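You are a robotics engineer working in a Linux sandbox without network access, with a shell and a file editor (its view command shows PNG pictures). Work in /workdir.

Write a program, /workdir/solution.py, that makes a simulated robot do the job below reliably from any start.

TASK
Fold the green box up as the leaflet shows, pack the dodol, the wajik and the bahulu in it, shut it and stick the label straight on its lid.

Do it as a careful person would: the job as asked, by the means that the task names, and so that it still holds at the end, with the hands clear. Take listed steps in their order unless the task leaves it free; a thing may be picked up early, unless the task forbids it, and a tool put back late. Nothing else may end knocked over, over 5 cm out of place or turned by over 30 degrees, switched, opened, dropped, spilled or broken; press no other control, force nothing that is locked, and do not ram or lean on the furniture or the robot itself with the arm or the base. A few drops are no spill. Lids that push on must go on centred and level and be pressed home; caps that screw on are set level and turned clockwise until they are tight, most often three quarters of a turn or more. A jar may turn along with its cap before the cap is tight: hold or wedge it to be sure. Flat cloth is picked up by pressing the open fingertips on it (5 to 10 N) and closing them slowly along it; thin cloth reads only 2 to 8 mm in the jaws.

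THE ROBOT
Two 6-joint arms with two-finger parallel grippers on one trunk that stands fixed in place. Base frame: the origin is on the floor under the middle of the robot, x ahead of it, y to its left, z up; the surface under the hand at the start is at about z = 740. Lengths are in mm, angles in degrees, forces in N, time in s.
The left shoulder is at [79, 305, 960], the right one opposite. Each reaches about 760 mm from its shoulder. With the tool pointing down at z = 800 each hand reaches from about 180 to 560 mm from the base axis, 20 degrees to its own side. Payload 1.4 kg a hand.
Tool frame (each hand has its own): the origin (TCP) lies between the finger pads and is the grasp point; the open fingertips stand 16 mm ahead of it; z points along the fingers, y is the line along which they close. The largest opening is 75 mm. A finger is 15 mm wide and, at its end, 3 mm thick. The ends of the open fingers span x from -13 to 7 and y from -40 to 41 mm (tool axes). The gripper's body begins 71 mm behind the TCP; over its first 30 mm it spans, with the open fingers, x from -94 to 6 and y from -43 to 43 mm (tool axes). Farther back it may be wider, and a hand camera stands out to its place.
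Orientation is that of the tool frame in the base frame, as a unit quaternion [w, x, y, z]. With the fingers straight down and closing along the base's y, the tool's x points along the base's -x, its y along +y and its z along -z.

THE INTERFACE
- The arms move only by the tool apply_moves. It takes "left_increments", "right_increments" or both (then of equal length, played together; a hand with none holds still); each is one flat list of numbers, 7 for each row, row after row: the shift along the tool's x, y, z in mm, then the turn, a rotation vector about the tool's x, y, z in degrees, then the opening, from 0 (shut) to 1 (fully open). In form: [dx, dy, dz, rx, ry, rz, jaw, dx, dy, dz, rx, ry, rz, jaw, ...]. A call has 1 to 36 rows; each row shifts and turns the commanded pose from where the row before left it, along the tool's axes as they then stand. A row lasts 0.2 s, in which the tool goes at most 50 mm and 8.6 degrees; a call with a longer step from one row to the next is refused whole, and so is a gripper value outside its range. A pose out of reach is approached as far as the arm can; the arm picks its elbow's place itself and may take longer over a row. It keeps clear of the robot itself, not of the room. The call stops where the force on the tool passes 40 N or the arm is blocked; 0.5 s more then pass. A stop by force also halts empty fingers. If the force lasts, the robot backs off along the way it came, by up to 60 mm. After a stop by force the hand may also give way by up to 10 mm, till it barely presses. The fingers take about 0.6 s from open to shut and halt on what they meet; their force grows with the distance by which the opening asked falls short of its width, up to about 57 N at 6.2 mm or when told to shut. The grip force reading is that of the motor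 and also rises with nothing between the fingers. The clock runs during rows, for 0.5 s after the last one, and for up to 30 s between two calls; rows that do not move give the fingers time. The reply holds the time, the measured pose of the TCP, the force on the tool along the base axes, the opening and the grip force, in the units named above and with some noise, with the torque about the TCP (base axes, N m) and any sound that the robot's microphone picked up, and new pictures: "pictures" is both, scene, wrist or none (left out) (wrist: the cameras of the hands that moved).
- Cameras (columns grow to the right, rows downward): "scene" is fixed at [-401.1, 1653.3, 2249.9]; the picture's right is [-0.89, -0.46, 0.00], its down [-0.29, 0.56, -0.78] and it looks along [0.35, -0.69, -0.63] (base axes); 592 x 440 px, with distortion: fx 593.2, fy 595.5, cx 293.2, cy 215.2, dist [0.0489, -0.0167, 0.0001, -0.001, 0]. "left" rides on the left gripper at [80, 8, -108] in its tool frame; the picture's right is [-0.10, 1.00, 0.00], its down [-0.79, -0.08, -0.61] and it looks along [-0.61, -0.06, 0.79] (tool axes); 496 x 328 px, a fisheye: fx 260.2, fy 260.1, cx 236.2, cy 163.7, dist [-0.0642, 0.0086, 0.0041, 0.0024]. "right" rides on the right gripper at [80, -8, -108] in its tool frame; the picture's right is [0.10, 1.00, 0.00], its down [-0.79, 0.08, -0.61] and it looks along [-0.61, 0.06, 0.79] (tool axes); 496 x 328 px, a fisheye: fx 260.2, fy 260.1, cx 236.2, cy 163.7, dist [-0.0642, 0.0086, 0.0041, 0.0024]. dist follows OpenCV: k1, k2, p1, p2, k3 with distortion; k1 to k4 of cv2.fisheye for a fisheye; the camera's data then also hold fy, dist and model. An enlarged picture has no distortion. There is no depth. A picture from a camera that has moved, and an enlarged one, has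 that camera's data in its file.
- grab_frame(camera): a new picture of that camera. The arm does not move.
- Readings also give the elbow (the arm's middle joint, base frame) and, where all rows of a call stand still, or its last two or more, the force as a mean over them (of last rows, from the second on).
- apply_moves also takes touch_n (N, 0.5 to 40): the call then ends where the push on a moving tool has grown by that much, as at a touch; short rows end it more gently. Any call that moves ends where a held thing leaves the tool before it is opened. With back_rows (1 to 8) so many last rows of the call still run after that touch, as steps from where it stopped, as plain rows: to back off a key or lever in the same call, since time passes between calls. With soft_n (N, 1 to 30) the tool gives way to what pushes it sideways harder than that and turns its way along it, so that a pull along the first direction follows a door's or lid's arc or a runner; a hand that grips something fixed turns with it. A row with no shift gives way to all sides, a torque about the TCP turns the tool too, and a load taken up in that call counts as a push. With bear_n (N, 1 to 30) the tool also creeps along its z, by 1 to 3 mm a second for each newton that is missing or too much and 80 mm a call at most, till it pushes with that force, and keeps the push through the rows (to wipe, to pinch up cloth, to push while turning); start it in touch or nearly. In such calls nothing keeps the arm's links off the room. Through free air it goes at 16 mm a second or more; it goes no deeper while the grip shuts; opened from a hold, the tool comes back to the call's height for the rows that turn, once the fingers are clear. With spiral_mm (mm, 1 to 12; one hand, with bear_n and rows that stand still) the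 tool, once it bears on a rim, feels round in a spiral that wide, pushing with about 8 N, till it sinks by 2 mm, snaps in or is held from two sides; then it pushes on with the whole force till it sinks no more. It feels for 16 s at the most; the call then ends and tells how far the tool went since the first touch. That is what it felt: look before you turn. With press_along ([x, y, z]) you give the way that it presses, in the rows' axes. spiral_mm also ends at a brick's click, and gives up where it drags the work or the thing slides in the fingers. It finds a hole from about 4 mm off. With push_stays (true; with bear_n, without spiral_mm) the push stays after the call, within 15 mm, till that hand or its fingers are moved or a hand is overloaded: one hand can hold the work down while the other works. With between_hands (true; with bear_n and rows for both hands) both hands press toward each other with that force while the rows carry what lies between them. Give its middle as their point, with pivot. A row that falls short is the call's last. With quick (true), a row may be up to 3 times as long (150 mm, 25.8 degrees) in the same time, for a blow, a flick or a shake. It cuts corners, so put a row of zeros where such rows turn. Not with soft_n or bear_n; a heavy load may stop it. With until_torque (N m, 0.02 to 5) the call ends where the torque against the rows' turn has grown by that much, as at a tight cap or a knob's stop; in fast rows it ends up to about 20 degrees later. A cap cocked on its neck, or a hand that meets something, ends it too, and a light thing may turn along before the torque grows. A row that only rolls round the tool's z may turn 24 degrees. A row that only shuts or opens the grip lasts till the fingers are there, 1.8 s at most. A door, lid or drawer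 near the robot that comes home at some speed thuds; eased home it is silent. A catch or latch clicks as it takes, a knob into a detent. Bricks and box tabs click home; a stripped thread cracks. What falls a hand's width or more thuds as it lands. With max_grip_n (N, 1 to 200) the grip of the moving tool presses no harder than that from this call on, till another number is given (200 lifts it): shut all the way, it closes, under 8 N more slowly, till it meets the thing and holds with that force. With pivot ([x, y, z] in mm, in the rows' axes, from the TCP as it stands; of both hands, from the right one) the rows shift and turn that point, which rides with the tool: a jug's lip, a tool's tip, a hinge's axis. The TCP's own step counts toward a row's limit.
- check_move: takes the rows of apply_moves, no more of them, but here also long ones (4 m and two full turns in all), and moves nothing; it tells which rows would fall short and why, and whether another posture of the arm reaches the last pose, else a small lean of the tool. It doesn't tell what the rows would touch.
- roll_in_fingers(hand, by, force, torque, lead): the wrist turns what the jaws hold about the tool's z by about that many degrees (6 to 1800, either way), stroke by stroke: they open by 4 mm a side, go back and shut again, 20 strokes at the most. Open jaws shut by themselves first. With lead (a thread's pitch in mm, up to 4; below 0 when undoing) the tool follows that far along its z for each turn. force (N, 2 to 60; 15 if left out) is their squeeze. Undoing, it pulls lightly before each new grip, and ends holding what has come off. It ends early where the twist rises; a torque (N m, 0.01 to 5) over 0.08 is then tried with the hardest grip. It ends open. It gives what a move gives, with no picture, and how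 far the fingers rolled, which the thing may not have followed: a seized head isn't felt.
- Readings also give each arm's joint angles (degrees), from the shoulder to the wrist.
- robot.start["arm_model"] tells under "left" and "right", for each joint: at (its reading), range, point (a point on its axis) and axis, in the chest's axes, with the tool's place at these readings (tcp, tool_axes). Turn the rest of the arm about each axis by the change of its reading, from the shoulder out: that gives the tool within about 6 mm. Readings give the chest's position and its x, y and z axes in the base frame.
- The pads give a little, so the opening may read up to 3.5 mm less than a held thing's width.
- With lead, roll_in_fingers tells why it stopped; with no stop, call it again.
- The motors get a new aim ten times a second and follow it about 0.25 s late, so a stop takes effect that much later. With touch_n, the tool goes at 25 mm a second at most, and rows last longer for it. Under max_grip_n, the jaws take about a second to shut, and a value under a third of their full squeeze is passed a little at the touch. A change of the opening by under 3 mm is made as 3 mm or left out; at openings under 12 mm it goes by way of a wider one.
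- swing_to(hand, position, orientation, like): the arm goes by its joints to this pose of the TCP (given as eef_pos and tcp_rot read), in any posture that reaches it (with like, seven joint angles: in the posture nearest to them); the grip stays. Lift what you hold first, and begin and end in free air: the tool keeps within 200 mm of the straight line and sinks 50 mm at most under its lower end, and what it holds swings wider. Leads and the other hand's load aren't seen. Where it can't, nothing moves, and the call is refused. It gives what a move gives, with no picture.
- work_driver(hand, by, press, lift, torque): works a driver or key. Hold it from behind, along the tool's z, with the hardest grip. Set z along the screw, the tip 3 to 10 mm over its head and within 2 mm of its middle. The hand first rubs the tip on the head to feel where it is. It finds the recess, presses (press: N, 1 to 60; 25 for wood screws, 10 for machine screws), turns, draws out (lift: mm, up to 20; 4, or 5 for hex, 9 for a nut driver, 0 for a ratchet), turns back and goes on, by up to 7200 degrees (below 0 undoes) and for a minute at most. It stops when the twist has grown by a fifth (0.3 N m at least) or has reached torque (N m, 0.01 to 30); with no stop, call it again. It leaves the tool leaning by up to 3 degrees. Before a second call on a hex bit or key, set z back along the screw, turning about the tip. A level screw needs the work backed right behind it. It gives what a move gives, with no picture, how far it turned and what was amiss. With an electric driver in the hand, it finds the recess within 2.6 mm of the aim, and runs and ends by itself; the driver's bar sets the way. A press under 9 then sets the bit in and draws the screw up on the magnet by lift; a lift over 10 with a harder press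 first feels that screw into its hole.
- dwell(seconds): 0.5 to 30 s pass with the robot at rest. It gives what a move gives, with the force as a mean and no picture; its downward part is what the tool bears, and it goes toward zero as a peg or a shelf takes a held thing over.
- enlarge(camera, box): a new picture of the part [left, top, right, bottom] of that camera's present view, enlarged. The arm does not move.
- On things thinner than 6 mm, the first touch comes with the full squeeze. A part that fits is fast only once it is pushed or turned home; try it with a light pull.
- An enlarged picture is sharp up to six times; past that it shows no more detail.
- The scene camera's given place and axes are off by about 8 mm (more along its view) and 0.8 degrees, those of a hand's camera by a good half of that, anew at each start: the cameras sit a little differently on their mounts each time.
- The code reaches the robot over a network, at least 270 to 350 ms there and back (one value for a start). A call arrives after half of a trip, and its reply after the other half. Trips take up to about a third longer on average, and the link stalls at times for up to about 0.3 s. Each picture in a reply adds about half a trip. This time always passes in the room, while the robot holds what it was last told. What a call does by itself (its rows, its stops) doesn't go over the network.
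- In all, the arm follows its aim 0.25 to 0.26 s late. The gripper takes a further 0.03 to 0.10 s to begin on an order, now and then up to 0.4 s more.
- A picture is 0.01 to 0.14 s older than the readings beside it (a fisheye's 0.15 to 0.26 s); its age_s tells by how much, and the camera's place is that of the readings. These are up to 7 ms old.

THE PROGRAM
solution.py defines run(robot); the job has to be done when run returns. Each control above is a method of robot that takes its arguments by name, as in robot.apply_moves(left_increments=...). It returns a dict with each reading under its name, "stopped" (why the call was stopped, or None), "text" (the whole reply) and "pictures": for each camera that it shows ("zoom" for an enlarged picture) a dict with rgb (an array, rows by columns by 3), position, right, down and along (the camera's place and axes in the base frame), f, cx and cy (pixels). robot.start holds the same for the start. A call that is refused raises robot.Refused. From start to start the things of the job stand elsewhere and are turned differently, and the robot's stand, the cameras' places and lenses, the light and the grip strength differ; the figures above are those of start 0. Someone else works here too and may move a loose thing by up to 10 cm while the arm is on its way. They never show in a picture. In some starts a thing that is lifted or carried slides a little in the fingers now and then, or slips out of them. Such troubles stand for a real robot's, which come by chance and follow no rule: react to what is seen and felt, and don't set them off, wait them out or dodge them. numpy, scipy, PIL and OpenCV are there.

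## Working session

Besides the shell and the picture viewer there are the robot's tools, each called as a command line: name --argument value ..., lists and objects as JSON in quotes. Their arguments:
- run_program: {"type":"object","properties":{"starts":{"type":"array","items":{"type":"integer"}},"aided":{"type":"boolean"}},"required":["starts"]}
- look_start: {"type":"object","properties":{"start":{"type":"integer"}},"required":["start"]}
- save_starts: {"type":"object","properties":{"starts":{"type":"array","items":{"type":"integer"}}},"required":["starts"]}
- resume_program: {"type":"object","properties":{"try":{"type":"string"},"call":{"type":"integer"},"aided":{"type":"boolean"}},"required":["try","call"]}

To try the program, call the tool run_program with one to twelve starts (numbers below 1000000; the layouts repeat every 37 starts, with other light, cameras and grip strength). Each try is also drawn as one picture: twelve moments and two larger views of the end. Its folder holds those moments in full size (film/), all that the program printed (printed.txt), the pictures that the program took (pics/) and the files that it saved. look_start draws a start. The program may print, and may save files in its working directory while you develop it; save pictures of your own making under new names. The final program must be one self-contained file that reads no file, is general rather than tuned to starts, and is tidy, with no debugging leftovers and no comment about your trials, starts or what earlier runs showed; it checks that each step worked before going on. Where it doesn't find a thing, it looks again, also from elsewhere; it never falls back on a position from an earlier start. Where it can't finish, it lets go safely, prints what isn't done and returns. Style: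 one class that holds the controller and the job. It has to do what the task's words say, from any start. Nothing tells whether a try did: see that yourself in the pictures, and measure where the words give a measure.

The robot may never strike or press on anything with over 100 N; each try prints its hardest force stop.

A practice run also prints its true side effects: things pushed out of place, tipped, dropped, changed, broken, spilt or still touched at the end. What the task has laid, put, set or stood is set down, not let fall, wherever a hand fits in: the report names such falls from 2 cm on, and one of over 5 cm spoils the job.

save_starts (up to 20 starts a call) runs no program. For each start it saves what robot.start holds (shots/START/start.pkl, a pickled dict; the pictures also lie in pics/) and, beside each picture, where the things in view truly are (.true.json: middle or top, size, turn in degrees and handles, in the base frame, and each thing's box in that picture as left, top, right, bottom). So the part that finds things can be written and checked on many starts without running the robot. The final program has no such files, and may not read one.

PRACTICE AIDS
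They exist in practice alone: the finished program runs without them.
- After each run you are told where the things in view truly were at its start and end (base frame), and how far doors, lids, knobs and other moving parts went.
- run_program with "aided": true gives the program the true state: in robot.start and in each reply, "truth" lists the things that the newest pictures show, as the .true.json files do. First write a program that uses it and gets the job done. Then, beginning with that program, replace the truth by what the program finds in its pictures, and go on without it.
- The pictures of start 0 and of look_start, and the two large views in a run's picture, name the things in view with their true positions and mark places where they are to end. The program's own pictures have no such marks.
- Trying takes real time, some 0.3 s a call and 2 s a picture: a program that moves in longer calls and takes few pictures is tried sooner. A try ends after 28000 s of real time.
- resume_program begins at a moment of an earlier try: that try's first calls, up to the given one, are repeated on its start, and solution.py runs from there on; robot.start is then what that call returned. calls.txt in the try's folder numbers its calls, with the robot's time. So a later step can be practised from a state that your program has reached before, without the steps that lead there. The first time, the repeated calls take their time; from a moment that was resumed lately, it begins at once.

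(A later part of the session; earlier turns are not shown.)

```bash
cd /workdir && cat src/60_work.py src/30_plan.py
```

```text
    # ---------------------------------------------------------------- the job

    def get_bearings(self):
        """Learns the errors of both arms from the flat blank, and finds the table's edge and the things."""
        views = [self.prepare(h, self.robot.start["pictures"][h]) for h in HANDS]
        for view in views:
            self.fit_mount(view)
            self.look(view.hand, view)
        for h in HANDS:
            self.park(OTHER[h])
            views += self.calibrate(h, 9)
            colours = np.vstack([view.rgb[::6, ::6].reshape(-1, 3) for view in views if view.hand == h])
            self.arms[h].white = np.median(colours[colours.min(1) > np.percentile(colours.min(1), 60)], 0)
        self.table_edge = self.find_table_edge(views)
        self.note_leaflet()
        for view in views:
            self.notice(view)
            if view.hand == "right" and "label" not in self.things:
                self.note_label(view)
        self.seek_label()
        for name in SWEETS:
            if name not in self.things:
                self.seek(name)
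        self.note_leaflet()

    def note_leaflet(self):
        """Keeps the arms from the back of the table, where the leaflet stands, except where things are known to lie."""
        back = max(self.table_edge + 460, carry(self.box, self.edges.points)[:, 0].max())
        ys = [place[1, 3] for _, place in self.things.values() if place[0, 3] > back - 110]
        left, right = min([y - 85 for y in ys if y > 0] + [600]), max([y + 85 for y in ys if y < 0] + [-600])
        self.obstacles["leaflet"] = (planar(back, 0, 0) @ pose(spin(Y, 20)), np.array([0, right, 0]), np.array([200, left, 300]))

    def persist(self, lack, one_try, tries):
        """Repeats a stage until it finds that it is done. After any mishap it lets go and looks at the box again."""
        for _ in range(tries):
            try:
                if one_try():
                    return
            except Exception as mishap:
                with suppress(Exception):
                    self.recover(mishap)
                    self.inspect("left", {}, elsewhere=self.slack > 4)
            if self.reply["t"] > PATIENCE or self.unseen > 4:
                break
        raise Snag(lack)

    def work(self):
        try:
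            self.get_bearings()
            self.persist("the box is not folded", self.fold_tray, 75)
            for name in SWEETS:
                self.persist(f"the {name} is not packed", lambda: self.pack(name), 12)
            with suppress(Snag):
                self.persist("the sweets lie apart", self.close_ranks, 7)
            self.persist("the lid is not shut", self.shut_lid, 20)
            self.persist("the label is not on the lid", self.stick_label, 14)
            self.persist("the lid has not stayed shut", self.shut_lid, 3)
            print("done")
        except Snag as snag:
            print("not done:", snag)
        for h in HANDS:
            with suppress(Snag):
                self.arms[h].load = 0
                self.travel(h, shift(0, 0, 60) @ self.arms[h].goal, OPEN)
                self.park(h)

    # ---------------------------------------------------------------- choosing how to do a step

    def step(self, title, run, costs, touch=(), held=False, **phases):
        """A step in the box frame. Its waypoints hold one pose for each of its variants."""
        last = dict(force=np.zeros(3), at=np.zeros(3), angles={})
        for way in sum(phases.values(), []):
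            way.update({k: v for k, v in last.items() if way.get(k) is None})
            last = {k: way[k] for k in ("goal", "jaw", "force", "at", "angles")}
        ways = sum(phases.values(), [])
        ways = ways[:1] + [b for a, b in zip(ways, ways[1:]) if b["goal"] is not a["goal"] or b["jaw"] != a["jaw"]]
        s = SimpleNamespace(title=title, run=run, phases=phases, touch=touch, held=held, holders=None, variety=2 + 4 * held,
                            after={}, disturbs=(), mishaps=(), needs=(), spots=None, hold=HOLD, held_from=0, lag=None,
                            goals=np.stack([way["goal"] for way in ways], 1),
                            slabs=[self.slabs(way["angles"]) for way in ways],
                            jaws=np.tile([float(way["jaw"]) for way in ways], (len(costs), 1)),
                            forces=np.array([way["force"] for way in ways], float),
                            at=np.stack([np.broadcast_to(way["at"], (len(costs), 3)) for way in ways], 1))
        s.gaps = {h: np.min([self.gap(self.hand_balls(h, s.goals[:, k], s.jaws[:, k]), slabs, touch)
                             for k, slabs in enumerate(s.slabs)], 0) + self.slack for h in HANDS}
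        s.costs = {h: costs - np.minimum(s.gaps[h], 8) for h in HANDS}
        return s

    def holders(self, step):
        """The ways in which fingertips, shut or spread, can press the box to the table while a step is done."""
        if step.holders is None:
            spots = step.spots or [(x, y, 2 * HALF_CARD) for x in (-152, -120, -80, -45, -15, 15, 45, 80, 120, 152) for y in (-36, -16, 0, 16, 36)]
            grips = [(0, tilt, jaw) for tilt in (0, 14, -14, 27, -27) for jaw in (45, 70)] + [(0, 0, 0)]
            grips += [(tilt * sin(way), tilt * cos(way), 0) for tilt in (14, 27, 39) for way in range(0, 360, 45)]
            spot, roll, grip = choices(range(len(spots)), range(0, 360, 30), range(len(grips)))
            places, tilts, jaws = np.array(spots)[spot], np.array(grips)[grip] * (1, 1, 0), np.array(grips)[grip, 2]
            at = np.c_[-6.3 * np.sign(tilts[:, 1].round()), 2.7 * np.sign(tilts[:, 0].round()), 0 * jaws]
            goals, on_top = placed(spin(Z, roll) @ spin(Y, 180) @ spin(tilts, -1.0), places, at), places[:, 2] > WALL
            span = abs(goals[:, :2, 1]) * jaws[:, None] / 2
            left, right = (86 if any(h + " outer" in slabs for slabs in step.slabs) else 155 for h in HANDS)
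            good = ((places[:, :2] - span > (-left, -47)) & (places[:, :2] + span < (right, 47))).all(1)
            gaps = np.where(jaws == 0 if step.spots else good, 99.0, 0)
            slabs = {(name, slab[0].round().tobytes()): slab for s in step.slabs[::2] for name, slab in s.items()}
            for key in list(slabs)[::-1]:
                k = np.flatnonzero(gaps > 2)
                balls = self.hand_balls("left", shift(Z * 12 * on_top[k, None]) @ goals[k], jaws[k])
                gaps[k] = np.minimum(gaps[k], self.gap(balls, {key: slabs[key]}) + self.slack / 2)
            good = gaps > 2
            costs = norm(tilts) / 5 * (1 + 2 * on_top) + 4 * on_top + abs(places[:, 1]) / 14 - np.minimum(gaps, 8)
            step.holders = SimpleNamespace(
                variety=8, touch=(), lag=None, goals=np.stack([shift(0, 0, 40) @ goals, goals], 1)[good],
                slabs=[step.slabs[0], slabs], jaws=np.c_[jaws, jaws][good], forces=np.array([0 * Z, -step.hold * Z]),
                at=np.stack([at, at], 1)[good], gaps=dict.fromkeys(HANDS, gaps[good]), costs=dict.fromkeys(HANDS, costs[good]))
        return step.holders

    def variants(self, step, h, place, margin, count, bias=None):
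        """Some of the variants of a step that a hand can do with the box at a place, the best first."""
        index = np.flatnonzero(step.gaps[h] > 0)
        for keys in ([0], [len(step.forces) // 2, -1], slice(None)):
            if not len(index):
                return []
            q, spare = self.motor_angles(h, place @ step.goals[index][:, keys])
            good = (spare.min(1) > 2 + margin / 2) & (abs(np.diff(q, axis=1)).max((1, 2), initial=0) < 200)
            index, q, spare = index[good], q[good], spare[good].min(1)
        costs = step.costs[h][index] - np.minimum(spare, 10)
        ranks = costs + self.random.uniform(0, step.variety, len(costs))
        if bias is not None:
            ranks += bias[index]
        order, found = np.argsort(ranks), []
        for part in np.split(order, range(count, len(order), count))[:4]:
            if len(found) >= count / 2 or not len(part):
                break
            push = self.torques(self.arms[h], q[part], step.forces @ place[:3, :3].T, step.at[index[part]])
            body = self.body(h, q[part], step.jaws[index[part]], push)
            room = self.room(body, step.touch).min(1)
            if step.lag:
                room = np.minimum(room, step.lag - self.lag(self.arms[h], q[part], push).max(1))
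            arm = carry(inv(place), body[:, :, 1, len(self.hand):])
            for k, slabs in enumerate(step.slabs):
                for frame, low, high in slabs.values():
                    room = np.minimum(room, box_distance(carry(inv(frame), arm[:, k]), low, high).min(1) - 42)
            found += [SimpleNamespace(step=step, hand=h, index=index[v], body=body[i], holder=None,
                                      cost=costs[v] - min(room[i], 15)) for i, v in enumerate(part) if room[i] > margin]
        return sorted(found, key=lambda job: job.cost)

    def arrange(self, step, place, margin=0):
        """The best way to do a step with the box at a place, or None. One of the steps that it needs must be possible too."""
        jobs, margin = [], margin + self.margins.get(step.title, 0)
        for h in HANDS:
            found = self.variants(step, h, place, margin, 12)[:12]
            if found and step.held:
                spots = self.holders(step).goals[:, 1]
                twists = np.array([abs(np.cross(step.goals[job.index, :, :3, 3] - spots[:, None, :3, 3], drag(step.forces))[..., 2]).max(1)
                                   for job in found])
                twists = np.maximum(twists - 3 * step.holders.jaws[:, 0] + 3 * abs(spots[:, 1, 3]) * (spots[:, 2, 3] < 20), 0)
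                twists = twists / 25 + 199 * (twists > TWIST)
                middle = np.mean([job.body[:, 1, len(self.fingers):len(self.hand)] for job in found], (0, 1, 2))
                away = np.minimum(norm(carry(place @ spots, (-30, 0, -130)) - middle), 260)
                holders = [holder for bias in (twists.min(0) - away / 8, -away / 4)
                           for holder in self.variants(step.holders, OTHER[h], place, margin, 24, bias)[:24]]
                if not holders:
                    continue
                bodies = np.array([holder.body[1] for holder in holders])[:, None]
                for job, twist in zip(found, twists):
                    gaps = self.apart(job.body[step.held_from::3], bodies).min(1)
                    costs = (np.array([holder.cost + twist[holder.index] for holder in holders])
                             - np.minimum(gaps, 15) + 199 * (gaps < margin))
                    job.holder, job.cost = holders[costs.argmin()], job.cost + costs.min()
                found = [job for job in found if job.cost < 110 and self.apart(job.body[step.held_from:, None], job.holder.body[:2]).min() > margin]
            jobs += found
        if jobs and step.needs and not any(self.arrange(later, place, margin + 3) for later in step.needs):
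            return None
        whim = 5 * self.failures.get(step.title, 0)
        return min(jobs, key=lambda job: job.cost + self.random.uniform(0, whim), default=None)

    def prospects(self, step, places):
        """For many places of the box, the reach that the arms have to spare for a step at best."""
        best = np.full(len(places), -99.0)
        for h in HANDS:
            index = self.random.permutation(np.flatnonzero(step.gaps[h] > 0))[:30]
            k, v = choices(range(len(places)), index)
            spare, count = np.full(len(k), 99.0), len(step.forces)
            for key in (count * 2 // 3, 0, count // 2, count - 1):
                if len(k):
                    goals = places[k] @ step.goals[v, key]
                    trunk = box_distance(carry(goals, self.hand[-8:, :3]), *PLATE).min(-1) - 45
                    spare = np.min([spare, self.motor_angles(h, goals)[1], trunk], 0)
                    k, v, spare = k[spare > 4], v[spare > 4], spare[spare > 4]
            np.maximum.at(best, k, spare)
        return np.minimum(best, np.max([self.prospects(later, places) for later in step.needs], 0)) if step.needs else best

    # ---------------------------------------------------------------- doing a step

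    def approach(self, job):
        job.place, job.slip, job.holding = self.box, np.eye(4), False
        self.reach(job.hand, self.box @ job.step.goals[job.index, 0], job.step.jaws[job.index, 0], job.body)
        self.rehearse(job)

    def rehearse(self, job, **others):
        """Makes sure, before anything is touched, that the robot will let the hands go through with a step.

        The check is coarser than the move itself, so a step that has often been turned down is tried all the same.
        """
        title = job.step.title
        fault = self.objection({job.hand: self.ways(job, sum(job.step.phases.values(), [])), **others})
        if fault and self.vetoes.count(title) < 4:
            self.vetoes.append(title)
            self.margins[title] = self.margins.get(title, 0) + 6
            raise Snag("the step would fall short: " + fault)

    def begin(self, job):
        """Brings a hand to its step, with a last look at the box from where it is done."""
        h, planned, angles = job.hand, self.box, dict(self.angles)
        self.approach(job)
        view = self.shoot(h)
        fit = self.look(h, view=view)
        job.place = self.eye(view) @ inv(fit.eye) if fit else self.box
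        if (norm(carry(job.place, self.edges.points) - carry(planned, self.edges.points)).max() > 25
                or any(abs(self.angles[name] - angles[name]) > 10 for name in job.step.after)):
            raise Snag("the box is not as it was")
        self.touched = True

    def hold(self, job):
        """Presses the box to the table with the other hand, which may pinch a panel for that."""
        holder = job.holder
        holder.above, goal = self.box @ holder.step.goals[holder.index, :2]
        self.travel(holder.hand, holder.above, holder.step.jaws[holder.index, 0])
        press = to(goal, force=-job.step.hold * Z, at=holder.step.at[holder.index, 1], rows=2)
        if not job.step.held_from:
            self.rehearse(job, **{holder.hand: press})
        ways = [goal, to(rows=2), to(jaw=0, rows=4)] if holder.step.touch else [shift(0, 0, 7) @ goal, dict(press, force=-3 * Z)]
        self.move({holder.hand: ways + [press]}, 15, max_grip_n=200)
        job.holding = True
        for side in HANDS:
            if side + " outer" in holder.step.touch and self.width(holder.hand) < 5:
                self.doubt_wall(job.step, side)

    @staticmethod
    def ways(job, phase):
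        """The waypoints, in the base frame, of a phase of a job, or of some others in the box frame."""
        return [dict(way, goal=job.place @ way["goal"][job.index] @ job.slip, force=job.place[:3, :3] @ way["force"],
                     at=np.broadcast_to(way["at"], (len(way["goal"]), 3))[job.index])
                for way in (job.step.phases[phase] if isinstance(phase, str) else phase)]

    def play(self, job, phase, **options):
        """Does one phase of a step, or some waypoints. The holder pushes back, and a pinching hand keeps the box from turning about it."""
        ways = self.ways(job, phase)
        plans = {job.hand: ways}
        if job.holding:
            spot = self.arms[job.holder.hand].goal[:3, 3]
            for way in ways if "pinch" in job.step.phases else ():
                way["twist"] = 0.75 * np.cross(spot - way["goal"][:3, 3], way["force"])[2]
            plans[job.holder.hand] = [to(force=-job.step.hold * Z - drag(row[1][:3]) / 2)
                                      for row in self.expand(job.hand, ways, 14)]
        self.move(plans, 14, **options)

    def bend(self, job):
        """Plays the phases that bend creases, holding where told, and lets go."""
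        for phase, seconds in job.step.holds.items():
            self.play(job, phase)
            if seconds:
                self.settle(job.hand, within=2.5)
                self.wait(seconds)
        self.play(job, "leave")
        self.end(job)

    def end(self, job):
        if job.holding:
            holder = job.holder
            self.move({holder.hand: [to(force=0 * Z, rows=2), to(jaw=holder.step.jaws[holder.index, 0], rows=2), holder.above]}, 20)

    def recover(self, snag):
        """Lets go after a step that went wrong and draws both hands back."""
        print("trying again:", snag)
        for h in sorted(HANDS, key=lambda h: -self.arms[h].goal[2, 3]):
            a, other = self.arms[h], self.stance(OTHER[h])
            with suppress(Snag):
                if not a.load:
                    self.move({h: to(force=0 * Z, jaw=max(self.width(h), 30), rows=3)}, max_grip_n=200)
                    self.resync(h)
            free = min(self.gap(self.stance(h)[1], self.box_slabs()) - 25, a.goal[2, 3] - TABLE - 50, self.apart(self.stance(h), other) + 5)
            if a.load or free > 0:
                continue
            aside = unit((a.goal - self.arms[OTHER[h]].goal)[:3, 3] * (1, 1, 0))
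            ways = np.array([a.goal @ shift(0, 0, -50), shift(0, 0, 45) @ a.goal @ shift(0, 0, -30), shift(0, 0, 60) @ a.goal,
                             *(shift(spin(Z, turn) @ aside * out + Z * up) @ a.goal
                               for out, up in ((25, 55), (50, 15)) for turn in (0, 45, -45, 90, -90))])
            q, spare = self.motor_angles(h, ways)
            body = self.body(h, q, a.jaw)
            spare = np.min([spare, self.apart(body, other), self.room(body), 0 * spare], 0)
            with suppress(Snag):
                self.move({h: ways[spare.argmax()]}, 12)
        self.touched = True

    # ---------------------------------------------------------------- moving the box

    def box_room(self, places):
        """What the box has to spare from each thing about it and from the table's edge, at these places.

        Where it is hemmed in, it may go closer, and may push the sweets aside.
        """
        poses = np.array(list(self.folded().values()))[self.edges.panel]
        points = (poses[:, :3, :3] @ self.edges.points[..., None])[..., 0] + poses[:, :3, 3]
        points = points[np.unique((points / 24).round(), axis=0, return_index=True)[1]]
        points = points[norm(np.maximum(abs(points[:, :2] - (0, 40)) - (70, 60), 0)) > 0].astype(np.float32)
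        gaps = [box_distance(carry((inv(frame) @ places).astype(np.float32), points), *np.float32([low, high])).min(-1) - 12
                + (2 * self.slack if name in SWEETS else min(self.slack / 2, 6))
                for name, (frame, low, high) in {**self.obstacles, "plate": (np.eye(4), *PLATE)}.items()]
        floor = carry(places, np.c_[self.panels["floor"].outline, np.zeros(4)])
        weight = carry(places, points.mean(0))[..., 0]
        edge = self.table_edge - self.slack / 2
        return np.stack([*gaps, floor[..., 0].min(-1) - edge - 5, weight - edge - 80], -1)

    def slide_map(self):
        """A grid of places for the box, how far it has to slide to each, and each one's predecessor on the way."""
        middle = np.array([0, 50 * cos(min(self.angles["back"], 90)), 0])
        x, y, yaw = *carry(self.box, middle)[:2], heading(self.box)
        axes = (x + 20 * np.arange(-((x - 200) // 20), 1 + max(540 - x, 0) // 20),
                y + 20 * np.arange(-(max(y + 180, 0) // 20), 1 + max(180 - y, 0) // 20), yaw + 8.0 * np.arange(-16, 17))
        grid = np.stack(choices(*axes), -1)
        places, start = planar(*grid.T) @ shift(-middle), norm(grid - (x, y, yaw)).argmin()
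        room = np.vstack([self.box_room(part) for part in np.array_split(places, 12)])
        free = np.flatnonzero((room >= np.minimum(room[start] - 2, 0)).all(1))
        room = room[free].min(1)
        i, j = cKDTree(grid[free] / (20, 20, 8)).query_pairs(1.8, output_type="ndarray").T
        lengths = norm((grid[free[i]] - grid[free[j]]) * (1, 1, 2)) * (1 + np.clip(12 - room[i], 0, 30) / 12)
        far, before = dijkstra(coo_matrix((lengths, (i, j)), (len(free),) * 2), False, np.searchsorted(free, start), True)
        return places[free], far + 3 * np.clip(15 - room, 0, 30), before

    def slide_job(self, grips, way):
        """The best of some grips with which a hand can take the box along a way, or along most of it."""
        jobs = []
        for job in grips:
            h = job.hand
            q, spare = self.motor_angles(h, way @ job.step.goals[job.index, -2:, None])
            body = self.body(h, q[0], 40)
            jumps = abs(np.diff(q[0], axis=0, prepend=q[0, :1])).max(1)
            ends = np.cumprod((spare[0] > 3) & (jumps < 100) & (self.room(body) > 0)) * (spare[1] > 2)
            count = np.flatnonzero(ends).max(initial=0) + 1
            if count > 1:
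                jobs.append(SimpleNamespace(**{**vars(job), "body": np.concatenate([job.body, body[:count]]), "way": way[:count]}))
                if count == len(way):
                    break
        return max(jobs, key=lambda job: len(job.way), default=None)

    def shift_for(self, steps):
        """A job that slides the box to where some of these steps can be done, or toward such a place."""
        grips = sorted((job for step in self.handles() for h in HANDS for job in self.variants(step, h, self.box, 0, 30)),
                       key=lambda job: job.cost)
        if not grips:
            return None
        places, far, before = self.slide_map()
        some = np.flatnonzero(np.isfinite(far) & (before >= 0))
        some = some[np.argsort(self.random.exponential(1, len(some)) * (far[some] + 100) ** 2)[:260]]
        if not len(some):
            return None
        spare = np.array([self.prospects(step, places[some]) for step in steps])
        aims = np.array([next(iter(step.after), step.title) for step in steps])
        worth = sum(np.where(spare[aims == aim].max(0) > 4, 120 + 4 * np.minimum(spare[aims == aim].max(0), 20), 0) for aim in set(aims))
        jobs, tries = [], 0
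        for k in np.argsort(far[some] - worth):
            hopeful = [step for step, margin in zip(steps, spare[:, k]) if margin > 4]
            tries += len(hopeful)
            if any(self.arrange(step, places[some[k]], max(5 - self.slack / 4, 1)) for step in hopeful):
                path = [some[k]]
                while before[path[0]] >= 0:
                    path.insert(0, before[path[0]])
                job = self.slide_job(grips, places[path])
                if job and len(job.way) == len(path):
                    return job
                jobs += [(len(path) - 1.3 * len(job.way), job)] if job else []
            if len(jobs) > 5 or tries > 150:
                break
        return min(jobs, key=lambda pair: pair[0])[1] if jobs else None

    def slide(self, job):
        """Takes the box along a way: by a pinched flap, or ahead of open fingers."""
        other, pinched = OTHER[job.hand], "pinch" in job.step.phases
        if min(self.gap(self.stance(other)[1], self.slabs(place=place)) for place in job.way) < 20:
            self.park(other)
        self.begin(job)
        self.pinch(job) if pinched else self.play(job, "near")
        grip = job.step.phases["pinch" if pinched else "near"][-1]["goal"][job.index] @ job.slip
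        self.move({job.hand: [to(place @ grip, force=-1.5 * Z * pinched) for place in job.way[1:]] + [to(rows=2)]}, 16 if pinched else 8)
        job.place = job.way[-1]
        self.box_places.append(np.r_[job.place[:2, 3], heading(job.place)])
        self.adjust()
        self.play(job, "leave")
```

```bash
cd /workdir && cat src/10_arm.py; sed -n 255,325p src/50_pack.py
```

```text
    def __init__(self, robot):
        self.robot = robot
        self.reply = robot.start
        self.arms = {h: self.read_arm(h) for h in HANDS}
        self.build_blank()
        self.build_gripper()
        self.angles = dict.fromkeys(self.panels, 0.0)
        self.unsure = dict.fromkeys(list(self.panels)[1:], 0.2)
        self.box_places = []
        self.touched = True
        self.looks = []
        self.obstacles = {}
        self.things = {}
        self.packed = {}
        self.lid_home = False
        self.label_hold, self.label_grip = None, LABEL_GRIP
        self.history = []
        self.unseen = 0
        self.failures = {}
        self.margins = {}
        self.vetoes = []
        self.slack = 0
        self.clicks = 0
        self.table_edge = 0.0
        self.random = np.random.default_rng(0)
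        for h in HANDS:
            self.resync(h)

    # ---------------------------------------------------------------- kinematics

    def read_arm(self, h):
        model = self.robot.start["arm_model"][h]
        used = [0, 1, 3, 4, 5, 6]
        chest = np.array(self.robot.start["chest position"]).round(-1)
        a = SimpleNamespace(at=np.array(model["at"])[used], range=np.array(model["range"])[used],
                            points=np.array(model["point"])[used] + chest,
                            axes=unit(np.array(model["axis"])[used]))
        a.tool = pose(Rotation.from_matrix(np.transpose(model["tool_axes"])).as_matrix(),
                      model["tcp"] + chest) @ shift(0, 0, TIP)
        a.cross = np.cross(np.eye(3), a.axes[:, None])
        a.wrist = a.points[5] + a.axes[5] * dot(a.points[4] - a.points[5], a.axes[5])
        a.ahead = np.cross(a.axes[1], Z) * np.sign(dot(np.cross(a.axes[1], Z), a.points[1] - a.points[0]))
        a.mount = inv(self.read_pose(h)) @ camera_pose(self.robot.start["pictures"][h])
        a.learnt, a.mean, a.weight = ARM_MEAN.copy(), ARM_MEAN.copy(), np.diag(ARM_SPREAD ** -2.0)
        a.jaw, a.load, a.white = self.reply[h + "_grip_width"], 0, None
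        a.told, a.adrift = self.read_pose(h), False
        return a

    def read_pose(self, h):
        w, x, y, z = self.reply[h + "_tcp_rot"]
        return pose(Rotation.from_quat([x, y, z, w]).as_matrix(), self.reply[h + "_eef_pos"]) @ shift(0, 0, TIP)

    @staticmethod
    def chain(a, q):
        """Fingertip poses, joint points and joint axes for rows of joint angles."""
        turn, place = np.broadcast_to(np.eye(3), q.shape[:-1] + (3, 3)), np.zeros(3)
        s, c = sin(q - a.at)[..., None, None], cos(q - a.at)[..., None, None]
        points, axes = [], []
        for i, k in enumerate(a.cross):
            axes.append(turn @ a.axes[i])
            points.append(turn @ a.points[i] + place)
            turn = turn @ (np.eye(3) + s[..., i, :, :] * k + (1 - c[..., i, :, :]) * (k @ k))
            place = points[-1] - turn @ a.points[i]
        return pose(turn, place) @ a.tool, np.stack(points, -2), np.stack(axes, -2)

    def solve(self, a, goal):
        """Joint angles for fingertip poses, and how many degrees they stay within the arm's reach."""
        def signed(u, v, axis):
            return np.degrees(np.arctan2(dot(np.cross(u, v), axis), dot(u, v) - dot(u, axis) * dot(v, axis)))

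        def flat(v, ahead=a.ahead):
            return dot(v, ahead) + 1j * v[..., 2]

        wrist = goal[..., :3, :3] @ carry(inv(a.tool), a.wrist) + goal[..., :3, 3]
        ahead = unit((wrist - a.points[0]) * (1, 1, 0))
        roll = goal[..., :3, :3] @ (a.tool[:3, :3].T @ a.axes[5])
        pitch = np.angle(flat(roll, ahead) / flat(a.axes[5]))
        upper, fore = flat(a.points[2] - a.points[1]), flat(a.points[3] - a.points[2])
        reach = (flat(wrist - a.points[0], ahead) - flat(a.points[1] - a.points[0])
                 - flat(a.wrist - a.points[3]) * np.exp(1j * pitch))
        inner = (abs(reach) ** 2 - abs(upper) ** 2 - abs(fore) ** 2) / (2 * abs(upper * fore))
        elbow = -np.arccos(np.clip(inner, -1, 1)) - np.angle(fore / upper)
        shoulder = np.angle(reach / (upper + fore * np.exp(1j * elbow)))
        sense = a.axes[1:4] @ np.cross(a.ahead, Z)
        q = np.zeros(goal.shape[:-2] + (6,)) + a.at
        q[..., 0] += signed(a.ahead, ahead, a.axes[0])
        q[..., 1:4] += np.degrees(np.stack([shoulder, elbow, pitch - shoulder - elbow], -1)) * np.sign(sense)
        q[..., 3] = wrap(q[..., 3])
        axes = self.chain(a, q)[2]
        q[..., 4] += signed(axes[..., 5, :], roll, axes[..., 4, :])
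        tool, _, axes = self.chain(a, q)
        q[..., 5] = wrap(q[..., 5] + signed(tool[..., :3, 0], goal[..., :3, 0], axes[..., 5, :]))
        spare = np.minimum(q - a.range[:, 0], a.range[:, 1] - q).min(-1)
        return q, np.minimum(np.minimum(spare, 162 - q[..., 2]), (0.89 - inner) * 150)

    def torques(self, a, q, force=None, at=None):
        """Joint torques (N m): of the arm's own weight, or of a force at a point of the hand."""
        tool, points, axes = self.chain(a, q)
        if force is not None:
            point = (tool[..., :3, :3] @ at[..., None])[..., 0] + tool[..., :3, 3]
            return dot(np.cross(point[..., None, :] - points, force[..., None, :]), axes) / 1000
        masses = ((1.2, points[..., 1:3, :].mean(-2), 1), (1.0, points[..., 2:4, :].mean(-2), 2),
                  (0.4, points[..., 4, :], 3), (1.0, carry(tool, (-40, 0, -126)), 5))
        return sum(dot(np.cross(centre[..., None, :] - points, -9.81 * mass * Z), axes) * (np.arange(6) <= link)
                   for mass, centre, link in masses) / 1000

    def lag(self, a, q, push):
        """How far beyond their place the fingertips have to be told for the soft joints to make these torques."""
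        return norm((self.chain(a, q + push * (SOFTNESS + GIVE))[0] - self.chain(a, q)[0])[..., :3, 3])

    @staticmethod
    def base(a, learnt):
        return shift(a.points[0]) @ motion(learnt[6:12]) @ shift(-a.points[0])

    def true_pose(self, a, q, learnt):
        """Where the fingertips truly are when the motors of the unloaded arm read q."""
        return self.base(a, learnt) @ self.chain(a, q + learnt[:6] + learnt[18:] * self.torques(a, q))[0]

    def motor_angles(self, h, goal):
        """The readings at which the fingertips truly are at these poses, and the reach to spare."""
        a = self.arms[h]
        true, spare = self.solve(a, inv(self.base(a, a.learnt)) @ goal)
        q = true - a.learnt[:6]
        q = q - a.learnt[18:] * self.torques(a, q)
        return q, np.minimum(spare, np.minimum(q - a.range[:, 0], a.range[:, 1] - q).min(-1))

    def joints(self, h):
        """The joint angles as read, less what the arm gives under the force that it exerts."""
        a = self.arms[h]
        return self.solve(a, self.read_pose(h))[0] - GIVE * a.push

    def where(self, h):
        """The true pose of the fingertips now."""
        return self.true_pose(self.arms[h], self.joints(h), self.arms[h].learnt)

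    def width(self, h):
        return self.reply[h + "_grip_width"]

    # ---------------------------------------------------------------- moving

    def resync(self, h):
        """Takes the hand's present pose for its aim."""
        a = self.arms[h]
        a.effort, a.push, a.sense = np.zeros(7), np.zeros(6), np.zeros(6)
        a.q, a.goal = self.joints(h), self.where(h)

    def anchor(self, h):
        """Tells a free hand an absolute pose, since a call that fell short leaves its commanded pose in doubt."""
        a, (place, turn, joints) = self.arms[h], (self.reply[h + key] for key in ("_eef_pos", "_tcp_rot", "_joint angles"))
        with suppress(self.robot.Refused):
            told = self.read_pose(h)
            self.reply = self.robot.swing_to(hand=h, position=list(place), orientation=list(turn), like=list(joints))
            a.told, a.adrift = told, False

    def expand(self, h, ways, step):
        """Rows (pose, effort, jaw, longest lag) that lead the hand through the waypoints. An effort is force, at and twist."""
        a = self.arms[h]
        goal, effort, jaw, rows = a.goal, a.effort, a.jaw, []
        for way in ways if isinstance(ways, list) else [ways]:
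            way = way if isinstance(way, dict) else to(way)
            end = goal if way["goal"] is None else way["goal"]
            end_effort = np.r_[way.get("force", effort[:3]), way.get("at", effort[3:6]),
                               way.get("twist", 0 if "force" in way else effort[6])]
            turn, line = six(inv(goal) @ end)[:3], end[:3, 3] - goal[:3, 3]
            if abs(way.get("jaw", jaw) - jaw) >= 3 or way.get("jaw") in (0, OPEN):
                jaw = way["jaw"]
            landing = -line[2] / 6 * (end[2, 3] - abs(end[2, 1]) * jaw / 2 < TABLE + 12)
            n = max(way.get("rows", 1), int(np.ceil(max(norm(line) / way.get("step", step), norm(turn) / 7.5, landing) - 1e-6)))
            for t in np.arange(1, n + 1) / n:
                rows.append((pose(goal[:3, :3] @ spin(turn, t), goal[:3, 3] + line * t), effort + (end_effort - effort) * t,
                             jaw, way.get("lag", USUAL_LAG)))
            goal, effort = end, end_effort
        return rows

    def move(self, plans, step=30, **options):
        """Leads one hand or both through their waypoints."""
        self.send(self.orders(plans, step), **options)

    def orders(self, plans, step):
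        """What the arms have to be told, row by row, allowing for friction and for the soft joints."""
        plans = {h: self.expand(h, ways, step) for h, ways in plans.items()}
        solved = {}
        for h, rows in plans.items():
            a = self.arms[h]
            goals, efforts, _, longest = map(np.array, zip(*rows))
            q, spare = self.motor_angles(h, goals)
            if spare.min() < -1.5:
                raise Snag(f"the {h} hand can't reach there")
            pushes = self.torques(a, q, efforts[:, :3], efforts[:, 3:6]) + self.chain(a, q)[2][..., 2] * efforts[:, 6:] / 1000
            solved[h] = q, pushes * (longest / np.maximum(self.lag(a, q, pushes), longest))[:, None]
        orders = {}
        for h, (q, pushes) in solved.items():
            a, orders[h] = self.arms[h], []
            for angles, a.push, (a.goal, a.effort, a.jaw, _) in zip(q, pushes, plans[h]):
                a.q, a.sense = angles, np.clip(a.sense + (angles - a.q) / 0.25, -1, 1)
                orders[h].append(self.order(a))
        return orders

    @staticmethod
    def order(a):
        """The joint angles and the opening that an arm has to be told."""
        return a.q + DEAD_BAND * a.sense + a.push * (SOFTNESS + GIVE), 0 if a.load else a.jaw

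    def settle(self, *hands, times=2, within=1.0):
        """Nudges the joints that friction has left off their aim."""
        for _ in range(times):
            orders = {}
            for h in hands:
                a = self.arms[h]
                if norm(a.goal[:3, 3] - self.where(h)[:3, 3]) < within:
                    continue
                off = a.q - self.joints(h)
                further = np.where(off * a.sense > 0, a.sense + off / DEAD_BAND, np.sign(off))
                a.sense = np.where(abs(off) > (0.08, 0.08, 0.08, 0.2, 0.2, 0.3), further, a.sense)
                orders[h] = [self.order(a)]
            if orders:
                self.send(orders)

    def aims(self, a, q):
        return self.chain(a, np.clip(q, a.range[:, 0] + 0.4, a.range[:, 1] - 0.4))[0]

    @staticmethod
    def increments(poses, jaws):
        """The robot's rows that lead from each of some poses of the fingertips to the next."""
        poses = np.array(poses) @ shift(0, 0, -TIP)
        steps = six(inv(poses[:-1]) @ poses[1:])
        return np.c_[steps[:, 3:], steps[:, :3], np.clip(np.divide(jaws, OPEN), 0, 1)]

    def objection(self, plans):
        """What the robot has against leading a hand through waypoints, with the other at the end of its own. Nothing moves."""
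        arms, self.arms = self.arms, {h: copy(a) for h, a in self.arms.items()}
        try:
            orders = self.orders(plans, 14)
        finally:
            self.arms = arms
        rows = {}
        for h, order in orders.items():
            q, jaws = zip(*(order[-1 if rows else round(k)] for k in np.linspace(0, len(order) - 1, 36)))
            rows[h + "_increments"] = self.increments([arms[h].told, *self.aims(arms[h], q)], jaws).ravel().tolist()
        with suppress(self.robot.Refused):
            return next((text for key, text in self.robot.check_move(**rows).items() if "fall short" in key), None)
        return None

    def send(self, orders, **options):
        """Plays rows of joint angles and openings. A flap that shifts in the fingers halts a call, which is then taken up again."""
        orders = {**{h: [self.order(a)] for h, a in self.arms.items() if a.push.any()}, **orders}
        count, aims, done = max(map(len, orders.values())), {}, 0
        for h, order in orders.items():
            q, jaws = zip(*order, *order[-1:] * (count - len(order)))
            aims[h] = self.aims(self.arms[h], q), np.array(jaws)
        while done < count:
            paths, reached = {h: [self.arms[h].told] for h in aims}, []
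            while done < count:
                steps = {h: six(shift(0, 0, TIP) @ inv(paths[h][-1]) @ aims[h][0][done] @ shift(0, 0, -TIP)) for h in aims}
                n = 1 + int(max(max(norm(step[:3]) / 8.5, norm(step[3:]) / 49) for step in steps.values()))
                if len(reached) + n > 36:
                    break
                for h, path in paths.items():
                    path.extend(path[-1] @ shift(0, 0, -TIP) @ motion(steps[h] * np.arange(1, n)[:, None] / n) @ shift(0, 0, TIP))
                    path.append(aims[h][0][done])
                reached, done = reached + [done] * n, done + 1
            rows = {h + "_increments": self.increments(path, aims[h][1][reached]).ravel().tolist() for h, path in paths.items()}
            try:
                self.reply = self.robot.apply_moves(**rows, **options)
            except self.robot.Refused as refusal:
                for h in paths:
                    self.resync(h)
                raise Snag(f"a move was refused: {refusal}") from None
            row = self.heed(paths)
            if row is not None:
                done = min(reached[min(row, len(reached) - 1)], count - 1)

    def heed(self, paths):
        """Notes how far the last call has led the hands along their paths, counts its clicks and raises what stopped it.

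        If that was only a flap that shifted, returns its row.
        """
        self.clicks += str(self.reply.get("heard")).count("click")
        short = next((f"{key}: {text}" for key, text in self.reply.items() if "out of reach" in key), "")
        fault = self.reply["stopped"] or short
        if not fault and any(norm((path[-1] - self.read_pose(h))[:3, 3]) > 45 + 7 * norm(self.reply[h + "_wrist_force"])
                             for h, path in paths.items()):
            fault, paths = "it gave up its push", {h: [self.read_pose(h)] for h in paths}
        row, lack = (int(found[1]) if found else 0 for found in (re.search(word + r" (\d+)", fault) for word in ("row", "short by")))
        for h, path in paths.items():
            a = self.arms[h]
            a.told = path[-1]
            if self.reply["stopped"]:
                a.told = self.chain(a, self.solve(a, self.read_pose(h))[0] + GIVE * a.push * 0.7)[0]
            elif short and 0 < row < len(path):
                back = six(inv(path[row]) @ path[row - 1])
                a.told = path[row] @ motion(back * min(lack / (norm(back[3:]) + 0.1), 1) * short.startswith(h))
            if fault:
                a.adrift = a.push.any() or not self.reply["stopped"]
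        if not fault:
            return None
        if "held thing left" in fault and row and not any(self.arms[h].load for h in paths):
            return row
        for h in paths:
            self.resync(h)
        raise Snag("the arm stopped: " + fault)

    def await_jaws(self, h):
        """Gives closing fingers the time to meet what is between them."""
        for _ in range(5):
            before = self.width(h)
            self.send({h: [self.order(self.arms[h])]})
            if before - self.width(h) < 0.5:
                return

    def wait(self, seconds):
        self.reply = self.robot.dwell(seconds=seconds)
        self.heed({h: [self.arms[h].told] for h in HANDS if f"{h} hand" in str(self.reply["stopped"])})

    # ---------------------------------------------------------------- shutting

    def wing_step(self, name, yaw):
        """One finger sweeps a wing of the upright lid round and squeezes it toward the lid, which the other finger backs.

        The other hand steadies the lid by its tuck.
        """
        panel, rest, lid = self.panels[name], self.angles[name], self.folded()["lid"]
        flip, lean = choices((1, -1), (40, 30, 48, 55, 20))
        x, costs = panel.axis * flip[:, None], abs(lean - 40) / 5
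        lean = lean * np.where(x[:, 1] > 0.5, -1, 1)
        turns = spin(panel.axis, -yaw) @ aimed(-panel.way * cos(lean[:, None]) + x * sin(lean[:, None]), x)
        peak = WING_PEAK
        after = self.set_by(rest, peak, FLAP_TIME)

        def at(a, share=1.0, clear=0, back=0, radius=44, **more):
            frame, wide = self.folded({name: a})[name], max(a, 90)
            jaw = radius * max(sin(wide) / cos(yaw), sin(wide + yaw)) + 3 + (peak - wide) / 10
            tip = np.c_[-6.3 * np.sign(lean), np.sign(turns[:, 2, 1]) * (jaw / 2 + 2.7 * max(cos(a), 0)), 0 * flip]
            point = carry(frame, (panel.hinge + radius * panel.way) * (1, 0, 0) + 178 * Y - clear * Z)
            force = frame[:3, 2] * (1, a < 100, 1) * share * self.moment(name, a if share == 1 else peak) / radius
            return to(placed(lid[:3, :3] @ turns, point, tip) @ shift(0, 0, -back), jaw=jaw, at=tip, force=force, angles={name: a}, **more)

        angles = [a for a in (15, 30, 45, 60, 75, 90, 105, 120, 134) if rest + 6 < a < peak - 6]
        step = self.step(
            f"bend {name} at {yaw}", self.push, costs, (name, "lid"), True,
            above=[at(rest, 0, 15, 65)], over=[at(rest, 0, 15)] + [at(a, rows=1 + (a > 100)) for a in (rest, *angles, peak)],
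            leave=[at(after + (peak - after) * t, t, radius=38 - 6 * t, rows=3) for t in (0.72, 0.35, 0)]
            + [at(after - 6, 0, 8, radius=38), at(after - 6, 0, 8, 60)])
        step.holds, step.after, step.disturbs = dict(over=FLAP_TIME), {name: after}, ["lid", "tuck"]
        ways, _, costs = self.pinch_ways("tuck", (10, -10, 35, -35, 58, -58), (0, 14, -14, 28, -28, 42, -42, 55, -55), self.angles["tuck"], 38, True)
        step.holders, step.hold = self.step("hold", None, costs, ("tuck",), above=ways[:1], on=[dict(ways[1], angles={name: 125})]), 1.0
        return step

    def tuck_step(self, peak):
        """A hand pinches the tuck and turns it over, pressing the box to the table through the lid.

        A lid that leans would slide the box under that press, so it gets less of it and is let bow instead.
        """
        rests = {name: self.angles[name] for name in ("lid", "tuck")}
        start, lid = max(rests["tuck"], 0), rests["lid"]
        bow, press = (np.interp(lid, (0, 10), ends) for ends in ((4, 9), (PINCH_PRESS, 0.6)))
        peak = min(peak, peak + 14 - lid - bow)
        ways, grip, costs = self.pinch_ways("tuck", (0, 30, -30, 52, -52, 66, -66), (0, 20, -20, 38, -38, 48, -48, 56, -56, 64, -64, 72, -72, 80, -80), start, 26)
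        rest = self.set_by(start, peak, TUCK_TIME)

        def at(a, share):
            return self.linked("tuck", grip, {"lid": lid + bow * share, "tuck": a}, rests, press)

        step = self.step("fold the tuck", self.fold, costs, ("tuck", "lid"), above=ways[:1], pinch=ways[1:],
                         over=[at(start + (peak - start) * t, t ** 0.5) for t in np.linspace(0, 1, 9)[1:]],
                         back=[at(peak + (rest + 8 - peak) * t, 1 - t / 2) for t in (0.33, 0.67, 1)],
                         leave=self.letting_go("tuck", grip, {"lid": lid + bow / 2, "tuck": rest + 8}))
        step.seconds, step.after, step.disturbs = TUCK_TIME, {"tuck": rest}, ["lid"]
        return step

    def shut_step(self, heel, bent=140):
        """The front finger pushes the tuck down till the jaws hold tuck and lid as a wedge. The hand swings the wedge over
        till the tuck's end is behind the front wall and lets the tuck go, and the rear finger pushes the lid home.

        The hand pushes downward all the while, since a push along the lid's way would slide the box.
        """
        spot, flip, lean = choices((0, 24, -24, 48, -48), (1, -1), (0, 14, -14, 28, -28))
        x, costs = X * flip[:, None], abs(lean) / 4 + abs(spot) / 8
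        upright = aimed(-Z * cos(lean[:, None]) + x * sin(lean[:, None]), x)
        start, rest, corner = self.angles["lid"], self.angles["tuck"], self.panels["tuck"].hinge * Y
        first, second = (np.interp(start, (0, 10, 40), (more, more + 10, 44)) for more in (14, 22))
        caught = max(rest + 12, 100)

        def at(angles, tilt, point, finger, jaw, force, **more):
```

```bash
cd /workdir && cat > /tmp/puts.py <<'E'
import sys,glob,os
for s in range(162,174):
    d=f'runs/048_start{s}'
    L=[l.split() for l in open(d+'/calls.txt')]
    ks=[i for i in range(2,len(L)) if L[i][3]=='grab_frame' and L[i-1][3]=='grab_frame' and L[i-2][3]=='check_move']
    out=[]
    for i in ks:
        nxt=[int(l[0]) for l in L[i+1:] if l[3]=='grab_frame'][:2]
        prv=[int(l[0]) for l in L[:i-1] if l[3]=='grab_frame'][-1:]
        out.append((prv,int(L[i][0]),L[i][1],nxt))
    print(s,len(L),out)
E
python3 /tmp/puts.py; ls runs/048_start173/pics | sed -n 1,8p; cat mont.py; cat st.sh; sed -n 1,200p sim/go.py; ls sim
```

```text
162 901 []
163 668 [([400], 415, '1230.8', [424, 426]), ([431], 444, '1276.5', [453, 455]), ([472], 485, '1347.7', [494, 497])]
164 909 [([529], 540, '1575.3', [549, 551]), ([556], 570, '1624.0', [579, 581]), ([640], 654, '1762.2', [663, 666])]
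165 734 [([429], 444, '1303.7', [453, 455]), ([460], 474, '1355.2', [483, 485]), ([501], 514, '1427.9', [523, 525]), ([530], 544, '1475.1', [553, 556])]
166 255 []
167 736 [([456], 470, '1342.9', [479, 481]), ([497], 511, '1431.4', [520, 522]), ([539], 552, '1513.5', [561, 565])]
168 952 [([665], 678, '1914.2', [687, 689]), ([694], 707, '1963.8', [716, 718]), ([735], 750, '2046.6', [759, 763])]
169 787 [([472], 488, '1389.2', [497, 499]), ([504], 518, '1441.3', [527, 529]), ([546], 559, '1516.5', [568, 571]), ([576], 590, '1577.3', [599, 602])]
170 824 [([429], 443, '1258.1', [452, 454]), ([457], 461, '1296.9', [470, 472]), ([475], 489, '1339.2', [498, 500]), ([554], 568, '1482.5', [577, 579]), ([596], 610, '1557.1', [619, 622])]
171 771 [([488], 502, '1447.4', [511, 513]), ([518], 532, '1493.1', [541, 543]), ([558], 571, '1556.4', [580, 583])]
172 1083 [([741], 755, '2218.7', [765, 767]), ([776], 788, '2283.0', [797, 799]), ([816], 829, '2358.2', [838, 841])]
173 808 [([448], 463, '1412.8', [472, 474]), ([479], 493, '1462.8', [502, 504]), ([521], 535, '1530.9', [544, 547])]
000_left.json
000_left.png
000_right.json
000_right.png
000_scene.json
000_scene.png
004_left.json
004_left.png
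import sys, cv2, numpy as np
def mont(files, out, cols=2, scale=1.0, labels=None):
    ims=[cv2.imread(f) if isinstance(f,str) else f for f in files]
    ims=[cv2.resize(i,None,fx=scale,fy=scale,interpolation=cv2.INTER_CUBIC if scale>1 else cv2.INTER_AREA) for i in ims]
    h=max(i.shape[0] for i in ims); w=max(i.shape[1] for i in ims)
    rows=(len(ims)+cols-1)//cols
    M=np.zeros((rows*h,cols*w,3),np.uint8)
    for k,i in enumerate(ims):
        r,c=divmod(k,cols); i=i.copy()
        t=labels[k] if labels else (files[k].split('/')[-1] if isinstance(files[k],str) else str(k))
        cv2.putText(i,str(t),(4,14),0,0.45,(0,255,255),1,cv2.LINE_AA)
        M[r*h:r*h+i.shape[0],c*w:c*w+i.shape[1]]=i
    cv2.imwrite(out,M)
if __name__=='__main__':
    mont(sys.argv[4:],sys.argv[1],int(sys.argv[2]),float(sys.argv[3]))
#!/bin/bash
# st.sh start steps: a short stand-in run of solution.py
cd /workdir; cp solution.py /tmp/keep.py; echo "STEPS = ${2:-3}" >> solution.py; timeout 400 python3 sim/go.py $1; cp /tmp/keep.py solution.py
grep -v '  look' sim/out/run_start$1/out.txt | cut -c1-150 | tail -${3:-6}
"""go.py start [checkpoint [state place [steps]]]: runs solution.py on my stand-in, in sim/out/run_startN (TAG=x: run_startN_x)"""
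import sys, os, time
os.environ['OPENBLAS_NUM_THREADS'] = '1'; sys.path.insert(0, '/workdir/sim'); import sim, pickle, traceback
from sim import *
n = int(sys.argv[1]); src = open('/workdir/solution.py').read(); base = f'/workdir/sim/out/run_start{n}'
d = base + ('_' + os.environ['TAG'] if 'TAG' in os.environ else ''); os.makedirs(d, exist_ok=True); os.chdir(d); open('prog.py', 'w').write(src); sys.path.insert(0, d)
t = time.time(); import prog
pre2 = dict(front=82); pre3 = dict(pre2, tuck=22); pre4 = dict(pre3, back=63, tuck=28); pre5 = dict(pre4, back=85); pre6 = dict(pre5, front_ear=70, back_ear=70)
pre6b = dict(pre6, inner=38, top=8); pre7 = dict(pre6, outer=90, top=90, inner=90, front=88, back=88, front_ear=90, back_ear=90); pre8 = dict(pre7, wing=86); pre9 = dict(pre8, tuck=52)
if len(sys.argv) > 2:
    k = int(sys.argv[2]); f = f'ck{k}.pkl'; state, r, calls = pickle.load(open(f if k and os.path.exists(f) else base + '/' + f, 'rb')); p = prog.Dev(r); p.__dict__.update({a: b for a, b in state.items() if a not in ('robot', 'panels', 'edges', 'hand', 'fingers', 'radii', 'rim')}); p.robot.n = calls
    if len(sys.argv) > 3:
        for name, v in eval(sys.argv[3]).items():
            name = name.replace('_', ' ')
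            for m in [name] if name in p.angles else ['left ' + name, 'right ' + name]: p.angles[m] = v; i = r.cn.index(m); r.d.qpos[r.ca[i]] = np.radians(v); r.rest[i] = v; p.unsure[m] = 3.
        for h in HANDS: p.park(h)
        P = planar(*eval(sys.argv[4]), 740.05); a = r.m.jnt_qposadr[r.m.body('floor').jntadr[0]]; r.d.qpos[a:a + 3] = P[:3, 3] / 1e3; r.d.qpos[a + 3:a + 7] = Rotation.from_matrix(P[:3, :3]).as_quat()[[3, 0, 1, 2]]
        r.d.qvel[:] = 0; mj.mj_forward(r.m, r.d); r.idle(1); p.box_places.append(np.array(eval(sys.argv[4]), float)); p.touched = True; p.adjust(); p.wait(.5); p.inspect('left', {})
        if len(sys.argv) > 5: prog.STEPS = int(sys.argv[5]) + vars(p).get("k", 0)
else: r = sim.Robot(n)
r.film = True; r.log = prog.OUT
try: prog.experiment(p, k or .1) if len(sys.argv) > 2 else prog.run(r)
except Exception: prog.say(traceback.format_exc())
finally: pickle.dump(r.frames, open('frames.pkl', 'wb')); print(n, 'robot', round(r.d.time), 's; real', round(time.time() - t), 's; calls', r.calls)
film.py
go.py
lg.sh
out
par.py
s1.py
s2.py
s3.py
s4.py
s5.py
s6.py
s7.py
s8.py
sim.py
t1.py
t2.py
t_flip.py
tr.py
```

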